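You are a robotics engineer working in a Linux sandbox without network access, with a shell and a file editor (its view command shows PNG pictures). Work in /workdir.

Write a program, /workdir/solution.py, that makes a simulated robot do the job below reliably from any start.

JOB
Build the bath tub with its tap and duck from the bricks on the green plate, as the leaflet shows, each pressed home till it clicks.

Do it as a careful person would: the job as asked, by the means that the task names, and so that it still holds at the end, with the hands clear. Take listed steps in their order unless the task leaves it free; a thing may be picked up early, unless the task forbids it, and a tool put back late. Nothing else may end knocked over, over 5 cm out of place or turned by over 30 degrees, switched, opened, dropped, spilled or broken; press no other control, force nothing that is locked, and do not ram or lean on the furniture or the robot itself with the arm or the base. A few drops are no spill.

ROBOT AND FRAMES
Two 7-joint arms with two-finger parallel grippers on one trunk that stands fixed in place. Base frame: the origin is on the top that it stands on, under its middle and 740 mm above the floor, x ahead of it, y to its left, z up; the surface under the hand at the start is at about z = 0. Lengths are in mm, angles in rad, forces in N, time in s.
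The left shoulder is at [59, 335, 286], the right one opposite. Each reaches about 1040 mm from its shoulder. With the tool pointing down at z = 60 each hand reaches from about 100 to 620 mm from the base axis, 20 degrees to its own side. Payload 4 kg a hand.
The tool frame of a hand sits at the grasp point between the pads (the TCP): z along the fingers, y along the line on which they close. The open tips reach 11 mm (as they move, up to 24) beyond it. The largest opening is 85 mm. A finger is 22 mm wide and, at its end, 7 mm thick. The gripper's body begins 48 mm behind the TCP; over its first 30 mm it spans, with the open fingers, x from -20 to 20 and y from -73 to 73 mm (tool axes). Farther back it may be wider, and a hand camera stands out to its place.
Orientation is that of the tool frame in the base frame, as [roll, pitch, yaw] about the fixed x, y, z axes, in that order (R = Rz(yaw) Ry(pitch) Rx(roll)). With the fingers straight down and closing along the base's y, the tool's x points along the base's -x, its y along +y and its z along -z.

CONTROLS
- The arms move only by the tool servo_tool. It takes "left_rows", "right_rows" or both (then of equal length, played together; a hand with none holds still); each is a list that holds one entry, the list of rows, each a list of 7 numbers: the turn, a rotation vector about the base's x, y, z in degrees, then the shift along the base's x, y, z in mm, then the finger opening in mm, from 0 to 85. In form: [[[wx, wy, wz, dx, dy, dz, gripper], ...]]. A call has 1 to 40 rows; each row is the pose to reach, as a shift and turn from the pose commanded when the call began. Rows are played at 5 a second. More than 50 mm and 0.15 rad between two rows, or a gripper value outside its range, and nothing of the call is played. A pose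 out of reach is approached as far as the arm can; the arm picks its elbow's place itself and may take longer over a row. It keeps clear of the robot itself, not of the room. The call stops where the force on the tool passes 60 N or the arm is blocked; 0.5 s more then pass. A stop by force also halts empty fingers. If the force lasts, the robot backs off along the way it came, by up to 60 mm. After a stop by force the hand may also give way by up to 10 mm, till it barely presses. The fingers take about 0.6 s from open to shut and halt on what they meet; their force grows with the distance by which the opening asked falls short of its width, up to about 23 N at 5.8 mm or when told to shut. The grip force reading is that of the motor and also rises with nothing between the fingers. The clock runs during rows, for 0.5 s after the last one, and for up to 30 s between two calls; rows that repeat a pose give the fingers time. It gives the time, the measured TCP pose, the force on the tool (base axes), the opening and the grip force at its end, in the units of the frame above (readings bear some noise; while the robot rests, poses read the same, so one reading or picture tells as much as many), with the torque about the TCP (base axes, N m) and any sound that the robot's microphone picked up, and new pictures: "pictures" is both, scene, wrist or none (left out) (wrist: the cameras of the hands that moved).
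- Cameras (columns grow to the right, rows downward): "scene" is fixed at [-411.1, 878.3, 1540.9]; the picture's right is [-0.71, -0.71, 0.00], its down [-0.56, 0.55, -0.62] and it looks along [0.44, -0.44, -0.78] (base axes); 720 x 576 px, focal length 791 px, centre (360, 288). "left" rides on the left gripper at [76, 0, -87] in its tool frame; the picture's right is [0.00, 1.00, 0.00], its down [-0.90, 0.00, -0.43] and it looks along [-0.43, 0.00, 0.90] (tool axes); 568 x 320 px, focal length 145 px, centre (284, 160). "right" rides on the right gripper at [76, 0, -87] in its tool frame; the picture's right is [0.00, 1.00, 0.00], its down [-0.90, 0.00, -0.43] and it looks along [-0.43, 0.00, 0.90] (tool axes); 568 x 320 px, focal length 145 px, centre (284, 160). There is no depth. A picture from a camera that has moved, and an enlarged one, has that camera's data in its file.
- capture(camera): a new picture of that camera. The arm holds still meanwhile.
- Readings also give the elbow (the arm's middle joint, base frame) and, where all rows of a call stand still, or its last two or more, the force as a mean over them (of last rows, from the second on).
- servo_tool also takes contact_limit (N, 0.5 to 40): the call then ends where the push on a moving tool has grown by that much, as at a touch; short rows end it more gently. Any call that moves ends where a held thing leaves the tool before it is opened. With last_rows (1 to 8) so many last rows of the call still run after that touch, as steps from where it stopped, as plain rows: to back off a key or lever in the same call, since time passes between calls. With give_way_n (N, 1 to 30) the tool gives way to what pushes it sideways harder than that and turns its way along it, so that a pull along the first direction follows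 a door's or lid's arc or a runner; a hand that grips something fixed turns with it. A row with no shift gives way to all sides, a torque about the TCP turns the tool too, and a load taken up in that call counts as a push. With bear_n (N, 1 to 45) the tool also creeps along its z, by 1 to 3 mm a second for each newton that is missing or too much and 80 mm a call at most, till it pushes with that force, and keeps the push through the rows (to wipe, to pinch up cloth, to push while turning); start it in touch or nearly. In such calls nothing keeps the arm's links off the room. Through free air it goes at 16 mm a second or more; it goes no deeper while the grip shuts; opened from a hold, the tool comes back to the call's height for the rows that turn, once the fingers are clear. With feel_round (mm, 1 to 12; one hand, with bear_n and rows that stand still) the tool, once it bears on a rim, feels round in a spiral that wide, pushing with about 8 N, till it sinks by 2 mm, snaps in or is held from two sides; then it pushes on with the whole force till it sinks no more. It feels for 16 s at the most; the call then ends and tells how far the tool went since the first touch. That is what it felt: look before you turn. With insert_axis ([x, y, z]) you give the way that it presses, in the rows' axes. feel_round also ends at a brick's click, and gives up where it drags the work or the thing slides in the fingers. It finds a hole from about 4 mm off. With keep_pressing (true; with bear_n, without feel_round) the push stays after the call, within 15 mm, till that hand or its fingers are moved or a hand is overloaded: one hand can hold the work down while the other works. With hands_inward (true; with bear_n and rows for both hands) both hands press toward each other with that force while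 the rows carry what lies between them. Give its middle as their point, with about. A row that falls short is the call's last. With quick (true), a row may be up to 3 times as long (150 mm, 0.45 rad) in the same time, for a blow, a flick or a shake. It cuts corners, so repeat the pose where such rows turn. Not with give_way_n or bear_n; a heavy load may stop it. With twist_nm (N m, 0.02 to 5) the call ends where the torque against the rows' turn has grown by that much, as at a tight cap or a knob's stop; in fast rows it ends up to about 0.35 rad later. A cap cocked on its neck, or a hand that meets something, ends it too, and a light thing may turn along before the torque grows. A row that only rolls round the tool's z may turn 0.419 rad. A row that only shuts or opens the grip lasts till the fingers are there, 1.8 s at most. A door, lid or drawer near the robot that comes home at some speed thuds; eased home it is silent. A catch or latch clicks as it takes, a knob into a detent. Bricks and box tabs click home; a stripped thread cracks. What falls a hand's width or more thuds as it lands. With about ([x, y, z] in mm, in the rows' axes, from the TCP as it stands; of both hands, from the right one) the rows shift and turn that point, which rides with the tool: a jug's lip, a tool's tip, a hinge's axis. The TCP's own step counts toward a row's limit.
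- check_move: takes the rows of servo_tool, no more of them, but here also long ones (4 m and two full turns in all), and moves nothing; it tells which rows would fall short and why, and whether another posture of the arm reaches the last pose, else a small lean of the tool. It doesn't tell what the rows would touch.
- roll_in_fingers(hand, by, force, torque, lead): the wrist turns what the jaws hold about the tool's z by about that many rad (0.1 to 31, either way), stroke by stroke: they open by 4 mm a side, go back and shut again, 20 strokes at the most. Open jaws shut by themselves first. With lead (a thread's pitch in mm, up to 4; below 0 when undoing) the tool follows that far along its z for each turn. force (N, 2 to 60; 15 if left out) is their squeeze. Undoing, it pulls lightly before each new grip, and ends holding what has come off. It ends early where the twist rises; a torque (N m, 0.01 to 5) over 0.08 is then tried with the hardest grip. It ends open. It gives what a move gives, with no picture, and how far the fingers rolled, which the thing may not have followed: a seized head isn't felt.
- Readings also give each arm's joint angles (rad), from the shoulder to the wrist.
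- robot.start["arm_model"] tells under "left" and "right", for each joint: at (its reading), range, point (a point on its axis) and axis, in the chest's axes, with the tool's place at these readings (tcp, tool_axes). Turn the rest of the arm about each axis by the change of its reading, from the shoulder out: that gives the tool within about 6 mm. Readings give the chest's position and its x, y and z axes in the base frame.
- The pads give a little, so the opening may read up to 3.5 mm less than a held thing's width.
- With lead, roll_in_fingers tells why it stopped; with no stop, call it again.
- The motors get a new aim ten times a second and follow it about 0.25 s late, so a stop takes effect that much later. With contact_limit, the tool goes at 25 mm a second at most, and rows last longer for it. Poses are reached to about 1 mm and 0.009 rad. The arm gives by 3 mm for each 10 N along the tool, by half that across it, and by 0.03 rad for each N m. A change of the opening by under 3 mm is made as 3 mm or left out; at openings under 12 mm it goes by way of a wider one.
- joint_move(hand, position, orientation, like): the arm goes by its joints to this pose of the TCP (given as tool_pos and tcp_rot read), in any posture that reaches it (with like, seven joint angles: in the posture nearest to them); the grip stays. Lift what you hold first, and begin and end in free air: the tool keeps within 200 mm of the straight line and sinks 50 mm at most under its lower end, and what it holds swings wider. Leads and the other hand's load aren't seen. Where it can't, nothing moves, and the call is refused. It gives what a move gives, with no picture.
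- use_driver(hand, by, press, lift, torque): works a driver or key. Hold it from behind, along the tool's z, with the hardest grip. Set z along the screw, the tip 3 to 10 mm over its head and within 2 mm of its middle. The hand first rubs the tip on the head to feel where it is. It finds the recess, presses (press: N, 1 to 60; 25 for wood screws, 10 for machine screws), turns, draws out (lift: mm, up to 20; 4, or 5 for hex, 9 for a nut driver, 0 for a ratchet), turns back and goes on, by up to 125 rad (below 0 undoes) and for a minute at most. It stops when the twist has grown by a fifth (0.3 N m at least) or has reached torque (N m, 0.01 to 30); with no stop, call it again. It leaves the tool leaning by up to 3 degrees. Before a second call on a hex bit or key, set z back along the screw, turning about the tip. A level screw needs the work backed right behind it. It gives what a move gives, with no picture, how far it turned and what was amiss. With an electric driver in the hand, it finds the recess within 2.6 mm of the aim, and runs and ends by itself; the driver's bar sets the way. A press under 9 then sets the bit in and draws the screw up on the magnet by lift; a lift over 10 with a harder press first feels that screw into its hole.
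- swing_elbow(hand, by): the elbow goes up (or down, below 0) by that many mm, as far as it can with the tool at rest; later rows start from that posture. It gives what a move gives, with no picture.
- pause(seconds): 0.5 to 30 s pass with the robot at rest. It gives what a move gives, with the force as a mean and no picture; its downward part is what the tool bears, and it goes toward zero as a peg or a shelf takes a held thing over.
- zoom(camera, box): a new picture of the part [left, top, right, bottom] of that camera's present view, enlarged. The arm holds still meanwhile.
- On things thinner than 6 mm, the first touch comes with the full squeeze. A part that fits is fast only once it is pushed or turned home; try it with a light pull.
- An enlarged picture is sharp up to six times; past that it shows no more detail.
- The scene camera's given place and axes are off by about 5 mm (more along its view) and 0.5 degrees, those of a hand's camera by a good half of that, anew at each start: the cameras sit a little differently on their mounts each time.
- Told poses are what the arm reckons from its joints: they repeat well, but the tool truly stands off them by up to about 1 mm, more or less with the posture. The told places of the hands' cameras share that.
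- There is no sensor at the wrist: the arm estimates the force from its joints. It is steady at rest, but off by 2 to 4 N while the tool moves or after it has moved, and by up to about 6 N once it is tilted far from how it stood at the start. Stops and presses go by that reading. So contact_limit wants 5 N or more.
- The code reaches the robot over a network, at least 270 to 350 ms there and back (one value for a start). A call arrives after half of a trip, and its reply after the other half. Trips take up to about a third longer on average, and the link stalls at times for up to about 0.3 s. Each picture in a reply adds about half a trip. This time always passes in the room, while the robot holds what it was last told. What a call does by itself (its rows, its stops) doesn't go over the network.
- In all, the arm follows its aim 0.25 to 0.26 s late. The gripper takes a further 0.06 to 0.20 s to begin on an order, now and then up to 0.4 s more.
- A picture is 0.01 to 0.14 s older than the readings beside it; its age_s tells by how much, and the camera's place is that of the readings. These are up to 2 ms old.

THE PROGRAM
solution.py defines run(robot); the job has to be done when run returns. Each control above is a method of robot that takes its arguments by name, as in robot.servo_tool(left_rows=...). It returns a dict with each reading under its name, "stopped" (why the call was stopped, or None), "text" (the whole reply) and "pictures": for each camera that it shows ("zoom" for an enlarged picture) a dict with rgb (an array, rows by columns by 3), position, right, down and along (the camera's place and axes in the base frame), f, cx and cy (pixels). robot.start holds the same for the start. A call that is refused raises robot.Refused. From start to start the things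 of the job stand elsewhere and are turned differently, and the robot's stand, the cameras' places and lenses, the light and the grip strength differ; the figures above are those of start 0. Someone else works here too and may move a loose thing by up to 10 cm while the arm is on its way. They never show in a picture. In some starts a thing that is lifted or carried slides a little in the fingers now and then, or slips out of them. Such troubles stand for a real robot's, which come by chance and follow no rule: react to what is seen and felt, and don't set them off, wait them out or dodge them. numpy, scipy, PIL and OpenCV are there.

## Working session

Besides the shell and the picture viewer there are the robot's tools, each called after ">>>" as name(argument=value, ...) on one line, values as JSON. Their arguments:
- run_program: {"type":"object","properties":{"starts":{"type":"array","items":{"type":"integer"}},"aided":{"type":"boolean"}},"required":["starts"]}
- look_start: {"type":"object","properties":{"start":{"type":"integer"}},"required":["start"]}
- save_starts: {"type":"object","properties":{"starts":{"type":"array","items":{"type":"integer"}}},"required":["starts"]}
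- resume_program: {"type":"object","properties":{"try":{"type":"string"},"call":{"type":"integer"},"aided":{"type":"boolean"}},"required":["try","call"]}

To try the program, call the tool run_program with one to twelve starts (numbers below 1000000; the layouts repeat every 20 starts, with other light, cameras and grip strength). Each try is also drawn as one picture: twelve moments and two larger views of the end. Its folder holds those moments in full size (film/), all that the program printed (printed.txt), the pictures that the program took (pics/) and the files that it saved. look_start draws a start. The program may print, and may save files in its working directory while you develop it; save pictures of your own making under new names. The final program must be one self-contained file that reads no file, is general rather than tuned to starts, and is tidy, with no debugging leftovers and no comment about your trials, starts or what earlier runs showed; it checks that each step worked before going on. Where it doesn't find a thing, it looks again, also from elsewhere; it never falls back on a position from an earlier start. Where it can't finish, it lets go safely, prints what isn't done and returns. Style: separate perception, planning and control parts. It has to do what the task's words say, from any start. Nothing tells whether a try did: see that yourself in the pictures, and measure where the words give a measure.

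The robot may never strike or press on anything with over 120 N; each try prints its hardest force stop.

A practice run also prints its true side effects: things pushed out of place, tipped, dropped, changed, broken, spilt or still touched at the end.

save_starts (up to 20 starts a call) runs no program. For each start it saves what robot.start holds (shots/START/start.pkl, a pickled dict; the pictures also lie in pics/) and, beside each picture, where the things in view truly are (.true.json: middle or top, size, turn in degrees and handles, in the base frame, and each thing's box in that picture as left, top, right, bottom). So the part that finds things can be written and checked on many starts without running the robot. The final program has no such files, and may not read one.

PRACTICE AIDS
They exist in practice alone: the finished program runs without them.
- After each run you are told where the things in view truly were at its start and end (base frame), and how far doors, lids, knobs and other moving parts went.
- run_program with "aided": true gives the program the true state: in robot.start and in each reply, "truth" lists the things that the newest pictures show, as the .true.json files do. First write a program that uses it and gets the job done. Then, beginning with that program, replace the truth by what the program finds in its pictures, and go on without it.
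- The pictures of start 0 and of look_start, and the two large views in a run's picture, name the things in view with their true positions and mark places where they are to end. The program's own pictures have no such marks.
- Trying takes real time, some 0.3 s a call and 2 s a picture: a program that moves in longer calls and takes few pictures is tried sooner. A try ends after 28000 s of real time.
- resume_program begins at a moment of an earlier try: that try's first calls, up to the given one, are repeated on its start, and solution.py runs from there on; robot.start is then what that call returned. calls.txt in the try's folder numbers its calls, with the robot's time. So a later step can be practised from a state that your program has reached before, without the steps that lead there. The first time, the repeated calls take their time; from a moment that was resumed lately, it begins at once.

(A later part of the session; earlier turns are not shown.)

```bash
cd /workdir && cat dev/src/c_plan.py
```

```text
# ======================================================================================
# Planning
# ======================================================================================

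BOARD_H = 6.0
LOOSE_H = 32.0                # nothing that lies loose on the table reaches higher
FINGER_HALF = 11.0
WIDEST = 70.0                 # that the fingers can be set round
HOVER = 50.0                  # a hand looks at a piece from this far above its grasp
TOOL_DOWN = pose_of(rotvec=(math.pi, 0, 0))

# How the hand may lean to take a fallen piece (one way its camera soon meets the table), and to let it go.
LEANS = np.radians(np.arange(-40, 80, 10))
RELEASES = [TOOL_DOWN @ pose_of(rotvec=turn) for turn in [*((0, lean, 0) for lean in LEANS), (0.8, 0, 0), (-0.8, 0, 0)]]


def hand_pose(x, y, z, yaw):
    return pose_of((x, y, z), (0, 0, yaw)) @ TOOL_DOWN


def straight(start, goal, step, turn_step=0.12):
    """Poses on the straight way to `goal`, without the start."""
    distance, angle = gap_between(start, goal)
    count = max(1, math.ceil(max(distance / step, angle / turn_step)))
    shift, turn = goal[:3, 3] - start[:3, 3], rotvec_of(inverse(start) @ goal)
    return [pose_of(shift * k / count) @ start @ pose_of(rotvec=turn * k / count) for k in range(1, count + 1)]


def tip_reach(opening):
    """How far the fingertips stand beyond the TCP. They swing on an arc."""
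    return math.sqrt(57 ** 2 - (opening / 2 - 6.3) ** 2) - 32.95


def hand_boxes(opening):
    """The hand as boxes (low corner, high corner) in the tool frame, from the fingertips back."""
    tip, gap = tip_reach(opening), opening / 2
    finger = [((-FINGER_HALF, gap, tip - 14), (FINGER_HALF, gap + 8, tip)),
              ((-FINGER_HALF, gap, tip - 38), (FINGER_HALF, gap + 12, tip - 14)),
              ((-14, gap + 3, tip - 38), (14, gap + 23, tip - 24)),
              ((-19, gap - 4, -48), (19, gap + 33, tip - 38))]
    boxes = [box for low, high in finger
             for box in ((low, high), ((low[0], -high[1], low[2]), (high[0], -low[1], high[2])))]
    body, wrist = ((-20, -73, -100), (20, 73, -48)), ((-45, -45, -330), (45, 45, -80))
    camera = ((50, -45, -120), (100, 45, -72))
    return np.array([*boxes, body, wrist, camera], float)


def skin(low, high, step):
    """Points on the faces of a box."""
    axes = [np.linspace(a, b, math.ceil((b - a) / step) + 1) for a, b in zip(low, high)]
    points = np.array(list(itertools.product(*axes)))
    return points[np.any((points == low) | (points == high), axis=1)]


@lru_cache(maxsize=None)
def hand_points(opening):
    """Points round the hand, in the tool frame: close on the fingers, with a margin farther back."""
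    boxes = hand_boxes(opening)
    return np.vstack([*(skin(low, high, 4) for low, high in boxes[:4]),
                      *(skin(low - 1, high + 1, 9) for low, high in boxes[4:8]),
                      *(skin(low - 5, high + 5, 18) for low, high in boxes[8:])])


def footprint(kind, margin=0.0):
    """Points all over a piece's underside."""
    half = kind.half + margin
    points = skin([*-half, 0], [*half, 0], 4)
    return points[np.linalg.norm(points, axis=1) <= half[0] + 1] if kind.round else points


def heights_at(heights, points):
    cells = np.clip(np.round(cells_of(points)).astype(int), 0, np.array(heights.shape[::-1]) - 1)
    return heights[cells[..., 1], cells[..., 0]]


def clearance(heights, pose, points):
    """The least height of some points over what is under them."""
    points = apply(pose, points)
    return float((points[:, 2] - heights_at(heights, points)).min())


def add_piece(heights, kind, pose, grow):
    """Raises the heights to a piece's top, which slopes if the piece does."""
    corners = corners_of(kind, pose)
    rows, cols = region(corners, grow)
    top = np.full(len(rows), corners[:, 2].max())
    if pose[2, 2] > 0.9:
        lid = apply(pose, [0, 0, kind.height + STUD_H])
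        top = np.minimum(top, lid[2] - (places_of(rows, cols) - lid[:2]) @ pose[:2, 2] / pose[2, 2])
    heights[rows, cols] = np.maximum(heights[rows, cols], top)


class World:
    """What is known of the table: the fixed things, the loose pieces, and the work on its base plate."""

    def __init__(self, shoulders):
        self.shoulders = shoulders
        self.board = None
        self.fixed = table_grid()
        self.pieces = []
        self.spots = []           # where something lies that was not made out
        self.work = None
        self.built = 0
        self.tried = []           # tool poses that have been tried since the last piece went home

    @property
    def target(self):
        """The pose that the next piece is to get."""
        return self.work @ MODEL[self.built][1]

    @property
    def headroom(self):
        """How far above its place the next piece is clear of all that is built."""
        top = max(place[2, 3] + kind.height for kind, place in work_parts(self.built)) + STUD_H
        return top + 20 - MODEL[self.built][1][2, 3]

    @property
    def ledges(self):
        """The planes on the work on which a fallen piece can lie."""
        tops = {round(place[2, 3] + kind.height + STUD_H, 1) for kind, place in work_parts(self.built)}
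        return [self.work @ pose_of((0, 0, top)) for top in sorted(tops)]

    @property
    def missing(self):
        """The kinds that are still needed but not known to lie anywhere."""
        return Counter(kind for kind, _ in MODEL[self.built:]) - Counter(piece.kind for piece in self.pieces)

    @property
    def wanted(self):
        """The loose pieces of the kind that comes next."""
        return [piece for piece in self.pieces if piece.kind is MODEL[self.built][0]]

    def times_tried(self, tool):
        return sum(within(tool, other, 8, 0.12) for other in self.tried)

    def on_work(self, piece):
        return bool(np.all(np.abs(apply(inverse(self.work), piece.middle)[:2]) < BASE.half))

    def in_work(self, piece):
        """Whether what was seen as a loose piece is a part of the work itself."""
        return any(np.all(np.abs(apply(inverse(self.work @ place), piece.middle) - [0, 0, kind.height / 2])
                          < [*kind.half, kind.height / 2 + 1]) for kind, place in MODEL[:self.built])

    def has_room_for(self, piece):
        """Whether a piece can be where it seems to lie."""
        return (corners_of(piece.kind, piece.pose)[:, 2].min() > -8 and not self.in_work(piece)
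                and not any(overlapping(piece, other) for other in self.pieces))

    def work_screens(self):
        return [box_of(kind, self.work @ place, 1.0) for kind, place in MODEL[:self.built]]

    def set_fixed(self, board, backdrop):
        self.board, self.fixed = board, backdrop.copy()
        if board is not None:
            fill(self.fixed, board, BOARD_H, grow=1.0)

    def heights(self, without=None, grow=1.0, grow_work=1.0, with_shoulders=True):
        heights = self.fixed.copy()
        for shoulder in self.shoulders if with_shoulders else ():
            fill(heights, [shoulder], shoulder[2] + 60, grow=52)
        for piece in self.pieces:
            if piece is not without:
                add_piece(heights, piece.kind, piece.pose, grow)
        if self.work is not None:
            for kind, place in work_parts(self.built):
                add_piece(heights, kind, self.work @ place, grow_work)
        return heights

    def travel_heights(self):
        """Heights to pass over, with room for things that may have been moved. The shoulders are gone round."""
        return np.maximum(self.heights(grow=10, grow_work=35, with_shoulders=False), LOOSE_H)

    def settled(self, piece, eye):
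        """A piece seen from afar, slid along the sight line until it rests on the table or the board."""
        if self.on_work(piece):
            return piece
        pose = upright(piece.pose) if tilt_of(piece.pose) < 0.08 else piece.pose
        sink = clearance(np.minimum(self.fixed, BOARD_H), pose, footprint(piece.kind, -4))
        sight = pose[:3, 3] - eye
        return Piece(piece.kind, pose_of(-sink * sight / sight[2]) @ pose if sink < 7 else pose, piece.score)

    def note(self, piece):
        """Takes in a piece that was seen, in place of any known one that it overlaps."""
        self.pieces = [other for other in self.pieces if not overlapping(piece, other)] + [piece]

    def margin_on_board(self, point):
        if self.board is None:
            return math.inf
        return cv2.pointPolygonTest(self.board.astype(np.float32), (float(point[0]), float(point[1])), True)


def overlapping(a, b):
    """Whether two pieces claim the same room."""
    return any(np.all(np.abs(apply(inverse(first.pose), second.middle) - [0, 0, first.kind.height / 2])
                      < [*first.kind.half + 6, first.kind.height / 2 + 8]) for first, second in ((a, b), (b, a)))


@lru_cache(maxsize=None)
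def joints_of(index):
    """For each piece that a piece of the model sits on: the first and last stud column they share, along its x."""
    kind, place = MODEL[index]
    joints = []
    for other, below in work_parts(index):
        shared = [x for x in np.unique(kind.studs[:, 0]) if abs(place[0, 3] + x - below[0, 3]) < other.half[0]]
        if shared and abs(below[2, 3] + other.height - place[2, 3]) < 0.1:
            joints.append((min(shared), max(shared)))
    return joints


def bearing_middle(index):
    """Where along a piece a push bears evenly on the studs under it."""
    return (np.min(joints_of(index)) + np.max(joints_of(index))) / 2


def free_side(index):
    """The way along x (1 or -1) that leads a piece away from a neighbour on its own level; 0 if it has none."""
    kind, place = MODEL[index]
    for other, beside in MODEL[:index]:
        apart = place[0, 3] - beside[0, 3]
        if abs(apart) < kind.half[0] + other.half[0] + 1 and beside[2, 3] + other.height > place[2, 3] + 0.1:
            return math.copysign(1, apart)
    return 0


class Reach:
    """What an arm can reach, from the robot's model of it."""

    MOST_ROLL, MOST_SPIN, MOST_SWIVEL, LEAST_BEND = 2.45, 2.8, 1.9, 0.35

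    def __init__(self, start, side):
        model = start["arm_model"][side]
        points = np.array(start["chest position"]) + np.array(model["point"]) @ np.array(start["chest axes"])
        self.shoulder = np.array([*points[0][:2], points[1][2]])
        self.other_shoulder = self.shoulder * [1, -1, 1]
        self.outward = np.sign(self.shoulder[1])
        self.rest = hand_pose(*self.shoulder[:2] + [190, self.outward * 230], 330, self.outward * 0.85)
        self.hand_length = math.dist(model["tcp"], model["point"][5])
        self.upper, self.fore = upper, fore = math.dist(points[1], points[3]), math.dist(points[3], points[5])
        far, near = np.sqrt(upper ** 2 + fore ** 2 + 2 * upper * fore * np.cos(model["range"][3]))
        self.near, self.far = near + 16, far - 16
        self.most_bend = model["range"][5][1] - 0.2
        self.swing_sense = np.sign(model["axis"][0][2])
        self.roll_sense = -np.sign(np.dot(model["axis"][6], model["tool_axes"][2]))

    def wrist(self, pose):
        """The wrist as seen from the shoulder: radius, bearing and height."""
        x, y, z = pose[:3, 3] - self.hand_length * pose[:3, 2] - self.shoulder
        return np.array([math.hypot(x, y), math.atan2(y, x), z])

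    def roll(self, pose):
        """How far the hand's camera is turned from facing away from the shoulder."""
        return wrap(yaw_of(pose) - self.wrist(pose)[1])

    def wrist_angles(self, pose):
        """How the hand stands to the forearm, with the elbow up: the swivel of its bend, the bend, and its own spin."""
        radius, bearing, height = self.wrist(pose)
        span = math.hypot(radius, height)
        dip = math.acos((self.fore ** 2 + span ** 2 - self.upper ** 2) / (2 * self.fore * span))
        forearm = turn_z(bearing) @ pose_of(rotvec=(0, math.pi / 2 - math.atan2(height, radius) + dip, 0))
        hand = forearm[:3, :3].T @ pose[:3, :3]
        swivel, spin = math.atan2(hand[1, 2], hand[0, 2]), math.atan2(-hand[2, 1], hand[2, 0])
        return swivel, math.acos(np.clip(hand[2, 2], -1, 1)), spin

    def plain_posture(self, pose):
        """About the joint angles with which the arm stands in one upright plane, its hand high and pointing down."""
        swing, roll = self.swing_sense * self.wrist(pose)[1], self.roll_sense * self.roll(pose)
        return [float(swing), 0.0, 0.0, 1.85, 0.0, 1.4, float(roll)]

    def strain(self, *poses):
        """A cost for the worst of some tool poses; infinite if one is out of reach."""
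        worst = 0.0
        for pose in poses:
            radius, _, height = self.wrist(pose)
            span, roll = math.hypot(radius, height), abs(self.roll(pose))
            beside = math.dist((pose[:3, 3] - self.hand_length * pose[:3, 2])[:2], self.other_shoulder[:2])
            spare = min(span - self.near, self.far - span, radius - 150, beside - 110)
            if spare < 0 or roll > self.MOST_ROLL:
                return math.inf
            swivel, bend, spin = self.wrist_angles(pose)
            if min(self.MOST_SWIVEL - abs(swivel), self.MOST_SPIN - abs(spin),
                   bend - self.LEAST_BEND, self.most_bend - bend) < 0:
                return math.inf
            worst = max(worst, 2 * math.exp(-spare / 25) + max(roll / 2, abs(spin) / 2.4) ** 4)
        return worst


def route(arm, goal, heights, load=None):
    """Poses that take a hand to `goal`: round its shoulder, and over all that stands between.

    `load` are points on a held piece, in the tool frame. A load is carried low.
    """
    reach, ends = arm.reach, (arm.pose, goal)
    last_joint = reach.roll_sense * arm.joints[6]
    rolls = last_joint + wrap(reach.roll(arm.pose) - last_joint), reach.roll(goal)
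    leans = [rotvec_of(turn_z(-yaw_of(pose)) @ pose @ TOOL_DOWN) for pose in ends]
    first, last = (np.array([*reach.wrist(pose), roll, *lean]) for pose, roll, lean in zip(ends, rolls, leans))
    points = hand_points(round(arm.opening))
    if load is not None:
        points = np.vstack([points, load])
    sweep = (gap_between(*ends)[0] + 60 * abs(last[3] - first[3]))
    shares = np.linspace(0, 1, math.ceil(sweep / 8) + 2)
    poses, needs = [], []
    for share in shares:
        radius, bearing, height, roll, *lean = first + share * (last - first)
        pose = turn_z(bearing + roll) @ pose_of(rotvec=lean) @ TOOL_DOWN
        wrist = reach.shoulder + [radius * math.cos(bearing), radius * math.sin(bearing), height]
        pose[:3, 3] = wrist + reach.hand_length * pose[:3, 2]
        crowded = math.sqrt(max(0.0, reach.near ** 2 - radius ** 2)) - height if radius < reach.near else -math.inf
        spare = min(clearance(heights, pose, points) - 14, -crowded)
        low = min(end[2, 3] for end in ends) if load is not None and 0 < share < 1 else pose[2, 3]
        poses.append(pose)
        needs.append(max(low, pose[2, 3] - spare))
    apart = np.abs(shares[:, None] - shares) * sweep
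    levels = (np.array(needs) - 1.2 * np.maximum(apart - 20, 0)).max(axis=1)
    return thinned([arm.pose, *(raised(pose, level - pose[2, 3]) for pose, level in zip(poses, levels)), goal])


def turning_stops(arm, goal, heights):
    """Stops on a hand's way, so that it neither sweeps past the other arm's shoulder nor goes far while it leans."""
    reach, stops = arm.reach, []
    distance, angle = gap_between(arm.pose, goal)
    for end in (arm.pose, goal):
        erect = upright(end) @ TOOL_DOWN
        if math.dist(end[:2, 3], reach.other_shoulder[:2]) < 200 and (distance > 60 or angle > 0.2):
            stop = pose_of((150, reach.outward * 100, 0)) @ end
        elif tilt_of(end) > 0.5 and angle > (0.2 if distance > 60 else 0.5) and reach.strain(erect) < math.inf:
            stop = erect
        else:
            continue
        stops.append(raised(stop, max(0.0, 35 - clearance(heights, stop, hand_points(round(arm.opening))))))
    return stops


def thinned(poses, step=32.0, turn_step=0.13):
    """Evenly spaced poses along a path, one to a row. Its first and last legs are kept, with a halt at the corner."""
    first_halt, last_halt = (int(gap_between(*leg)[0] > 5) for leg in (poses[:2], poses[-2:]))
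    rows = straight(poses[0], poses[1], step * 0.6) + [poses[1]] * first_halt
    fine = [pose for a, b in zip(poses[1:-2], poses[2:-1]) for pose in straight(a, b, step / 4, turn_step / 4)]
    for pose, following in zip(fine, fine[1:]):
        distance, angle = gap_between(rows[-1], following)
        if distance > step or angle > turn_step:
            rows.append(pose)
    return rows + [poses[-2]] * (1 + last_halt) + straight(poses[-2], poses[-1], step * 0.5)


@dataclass(eq=False)
class Grasp:
    """A way to take a piece."""
    arm: object
    piece: Piece
    tool: np.ndarray      # the tool's pose when the fingers shut
    hold: np.ndarray      # the piece's pose in the tool frame; of a fallen piece, the pose it is to settle in
    width: float
    opening: float
    direct: bool          # the piece can be built in from this hold

    @property
    def hover(self):
        return raised(self.entry, HOVER - 24)

    @property
    def entry(self):
        """The pose from which the fingers slide down along the piece's sides."""
        return pose_of(-24 * downhill(self.tool[:3, 1])) @ self.tool


def downhill(normal):
    """The steepest way down in a plane."""
    way = normal * normal[2] - [0, 0, 1]
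    return way / np.linalg.norm(way)


def spins_of(kind):
    """The turns about its studs at which the jaws can be set on a piece."""
    return np.linspace(0, 2 * math.pi, 16 if kind.round else 4, endpoint=False)


@lru_cache(maxsize=None)
def ways_to_hold(kind, middle, plain):
    """Ways to take an upright piece, as (cost, tool pose in its frame, width between the pads, hold).

    Plain ones stand square over the piece near `middle`, as it has to be held to be pressed home.
    """
    tips = [(0, 1.3), (0.4, 2.1), (1.2, 2.9), (2.5, 3.6)] if kind.height < BRICK_H else [(0, 8), (0.6, 11), (2, 13.5)]
    leans = [0] if plain else [0, *(sign * lean for lean in (0.15, 0.3, 0.45, 0.6, 0.75) for sign in (1, -1))]
    ways = []
    for spin in spins_of(kind):
        endwise = kind.cols != kind.rows and abs(math.sin(spin)) > 0.5
        width = 2 * kind.half[0 if endwise else 1]
        if endwise and (plain or width > WIDEST):
            continue
        room = 4 if plain or kind.round else kind.half[1 if endwise else 0] - 8
        shifts = sorted({0, room, -room, room / 2, -room / 2})
        for lean, shift, (cost, tip) in itertools.product(leans, shifts, tips):
            if lean and kind.height == BRICK_H:
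                tip = max(2.0, tip - 14 * abs(lean))
            pose = (pose_of((middle if plain else 0, 0, tip + FINGER_HALF * abs(math.sin(lean))), (0, 0, spin))
                    @ pose_of((shift, 0, 0), (0, lean, 0)) @ pose_of((0, 0, tip_reach(width))) @ TOOL_DOWN)
            cost += 4 * abs(lean) + abs(shift) * (0.5 if plain else 0.1) + endwise + 0.8 * abs(math.sin(2 * spin))
            ways.append((cost, pose, width, inverse(pose)))
    return ways


def rightings_left(kind, pose):
    """How often a piece has yet to be turned to stand upright, once it has settled on the table from a pose."""
    x, y, z = np.abs(pose[2, :3]) / [*kind.half, kind.height / 2 + 1.5]
    if z > (math.hypot(x, y) if kind.round else max(x, y)):
        return 0 if pose[2, 2] > 0 else 2
    return 3 if x > y and 2 * kind.half[0] > WIDEST else 1


def release_cost(kind, pose):
    """How bad it is to let a piece go in a pose, of which the turn about y is not quite sure."""
    doubts = (pose_of(rotvec=(0, doubt, 0)) for doubt in np.linspace(-0.4, 0.4, 5))
    return 2 * sum(rightings_left(kind, doubt @ pose) for doubt in doubts) + 4 * (1 - pose[2, 2])


def pad_places(face):
    """Where the fingertips can stand on a face, given as points in the tool's axes: as (cost, x, z)."""
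    x, _, z = face.T
    for shift, depth in itertools.product(range(-48, 49, 6), (6, 9, 13, 18, 24)):
        under = z[np.abs(x - shift) < FINGER_HALF - 2]
        tips = under.min(initial=math.inf) + depth
        touching = np.sum(under < tips - 1)
        if touching >= 3 and z.min() > tips - 50:
            yield 8 / touching + 0.02 * abs(shift), shift, tips


def best_release(kind, hold, width):
    """How to lean the hand to let a piece go as near to upright as can be, with the hand clear of the table.

    Gives the cost, and the pose in the tool frame in which the piece is to settle; or None.
    """
    options = [(tilt_of(tool) ** 2 + 2 * abs(tool[2, 1]) + release_cost(kind, tool @ hold), tool) for tool in RELEASES]
    for cost, tool in sorted(options, key=lambda option: option[0]):
        corners = corners_of(kind, tool @ hold)
        if apply(tool, hand_points(round(width + 10)))[:, 2].min() > corners[:, 2].min() + 2:
            lengthwise = abs(hold[0, 0]) + abs(hold[2, 0]) > abs(hold[1, 0])
            rest = pose_of((*corners[:, :2].mean(axis=0), corners[:, 2].min()))
            return cost, inverse(tool) @ rest @ turn_z(0 if lengthwise else math.pi / 2)
    return None


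def ways_to_right(piece):
    """Ways to take a fallen piece, like those of ways_to_hold. The hand leans to take it, and back to let it go."""
    kind, ways = piece.kind, []
    body = np.vstack([footprint(kind) + [0, 0, z] for z in np.linspace(0, kind.height, round(kind.height / 3) + 1)])
    for closing in np.array([*((math.cos(spin), math.sin(spin), 0) for spin in spins_of(kind)), (0, 0, 1), (0, 0, -1)]):
        width = kind.height + STUD_H if closing[2] else 2 * np.linalg.norm(kind.half * closing[:2])
        jaws = piece.pose[:3, :3] @ closing
        if width > WIDEST or abs(jaws[2]) > 0.72:
            continue
        level = pose_of(piece.middle)
        level[:3, :3] = np.column_stack([np.cross(jaws, downhill(jaws)), jaws, downhill(jaws)])
        face = body[body @ closing > (body @ closing).max() - 1.5]
        for lean in LEANS:
            frame = inverse(piece.pose) @ level @ pose_of(rotvec=(0, lean, 0))
            for cost, shift, tips in sorted(pad_places(apply(inverse(frame), face)))[:12]:
                tool = frame @ pose_of((shift, 0, tips - tip_reach(width)))
                if release := best_release(kind, inverse(tool), width):
                    ways.append((cost + lean ** 2 + 3 * abs(jaws[2]) + release[0], tool, width, release[1]))
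    return ways


def placing_strain(world, arm, hold, heights, room=2.5):
    """The cost of building in the next piece from a hold; infinite if that leaves the hand less than some room."""
    tool = world.target @ inverse(hold)
    strain = arm.reach.strain(tool, raised(tool, world.headroom))
    if (strain == math.inf or clearance(heights, tool, hand_points(46)) < room
            or clearance(heights, world.target, footprint(MODEL[world.built][0], -5)) < -STUD_H - 3):
        return math.inf
    return strain + 2 * world.times_tried(tool)


def best_grasp(world, arms, pieces, plain):
    """The best way to take one of some pieces, or None. What has been tried before counts against a way."""
    options = []
    heights = {piece: world.heights(without=piece) for piece in pieces}
    for piece in pieces:
        if piece.fallen:
            ways = [] if plain else ways_to_right(piece)
        else:
            ways = ways_to_hold(piece.kind, bearing_middle(world.built) if plain else 0.0, plain)
        for arm, (cost, way, width, hold) in itertools.product(arms, ways):
            if plain:
                cost += placing_strain(world, arm, hold, heights[piece])
            for turn in piece.kind.turns if plain else [0]:
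                tool = piece.pose @ turn_z(turn) @ way
                total = cost + arm.reach.strain(tool, raised(tool, HOVER)) if cost < math.inf else cost
                if total < math.inf and (tried := world.times_tried(tool)) < 2:
                    distance, angle = gap_between(arm.pose, raised(tool, HOVER))
                    total += 4 * tried + 0.3 * min(distance / 40, 1) + distance / 500 + 0.35 * angle
                    options += [(total + extra, Grasp(arm, piece, tool, hold, width, round(width + gap), plain))
                                for extra, gap in ((0, 14), (0.5, 9), (1.5, 5.5))]
    for _, grasp in sorted(options, key=lambda option: option[0]):
        poses = [(grasp.tool, grasp.opening), (grasp.tool, round(grasp.width) + 3), (grasp.entry, grasp.opening)]
        if all(clearance(heights[grasp.piece], pose, hand_points(opening)) > 0.5 for pose, opening in poses):
            return grasp
    return None


def plan_grasp(world, arms):
    """A grasp for the next piece. If it can't be built in from where it lies, one to move it, or a neighbour.

    A piece that has fallen over, or onto the work, comes first.
    """
    wanted = world.wanted
    strays = [piece for piece in world.pieces if piece.fallen or world.on_work(piece)]
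    neighbours = [other for other in world.pieces if other not in wanted and any(
        math.dist(other.middle, piece.middle) < other.kind.half[0] + piece.kind.half[0] + 35 for piece in wanted)]
    choices = [([piece for piece in strays if piece in wanted], True), (strays, False),
               (wanted, True), (wanted, False), (neighbours, False)]
    return next(filter(None, (best_grasp(world, arms, pieces, plain) for pieces, plain in choices)), None)


def plan_look(world, arms, place, opening):
    """An arm and a tool pose from which to look down on a place, from a new side each time; or None."""
    heights, options = world.heights(grow=10, grow_work=10), []
    for arm, quarter, rise, aside in itertools.product(arms, range(4), (0, 60, 120), (0, 60)):
        away = place[:2, 3] - arm.reach.shoulder[:2]
        spot = place[:2, 3] + aside * away / np.linalg.norm(away)
        pose = hand_pose(*spot, place[2, 3] + 30 + HOVER + rise, yaw_of(place) + quarter * math.pi / 2)
        pose = raised(pose, max(0.0, 15 - clearance(heights, pose, hand_points(opening))))
        cost = arm.reach.strain(pose) + 5 * world.times_tried(pose) + (pose[2, 3] - place[2, 3]) / 20 + aside / 3
        if cost < math.inf:
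            options.append((cost, arm, pose))
    if not options:
        return None
    _, arm, pose = min(options, key=lambda option: option[0])
    world.tried.append(pose)
    return arm, pose


def plan_set_down(world, arms, arm, kind, hold, width):
    """A pose over a free, level spot at which to let a held piece go, if possible one from which it can be built in."""
    heights, here = world.heights(grow=6, grow_work=12), arm.pose @ hold
    wanted, hand = kind is MODEL[world.built][0], hand_points(round(width + 10))
    stilts = max(0.0, -apply(inverse(hold), hand)[:, 2].min())

    def remoteness(spot):
        spans = [math.dist(spot, other.reach.shoulder[:2]) for other in arms]
        return math.dist(spot, here[:2, 3]) + 5 * sum(max(0, 290 - span, span - 640) for span in spans)

    under, fallback, tried = footprint(kind, 12), None, 0
    for spot in sorted(itertools.product(range(150, 490, 20), range(-440, 460, 20)), key=remoteness):
        level = float(heights_at(heights, spot))
        for turn in sorted(np.arange(-6, 6) * math.pi / 6, key=abs) if level <= BOARD_H and stilts < 15 else ():
            pose = pose_of((*spot, level), (0, 0, yaw_of(arm.pose) - yaw_of(inverse(hold)) + turn))
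            tool = raised(pose, stilts) @ inverse(hold)
            if (np.any(heights_at(heights, apply(pose, under)) != level)
                    or arm.reach.strain(tool, raised(tool, HOVER)) > 1.5
                    or clearance(heights, raised(tool, 2), hand) < 0 or world.times_tried(tool)):
                continue
            if not wanted or best_grasp(world, arms, [Piece(kind, pose)], True):
                return raised(pose, stilts)
            fallback, tried = raised(pose, stilts) if fallback is None else fallback, tried + 1
            if tried > 60:
                return fallback
    return fallback
```

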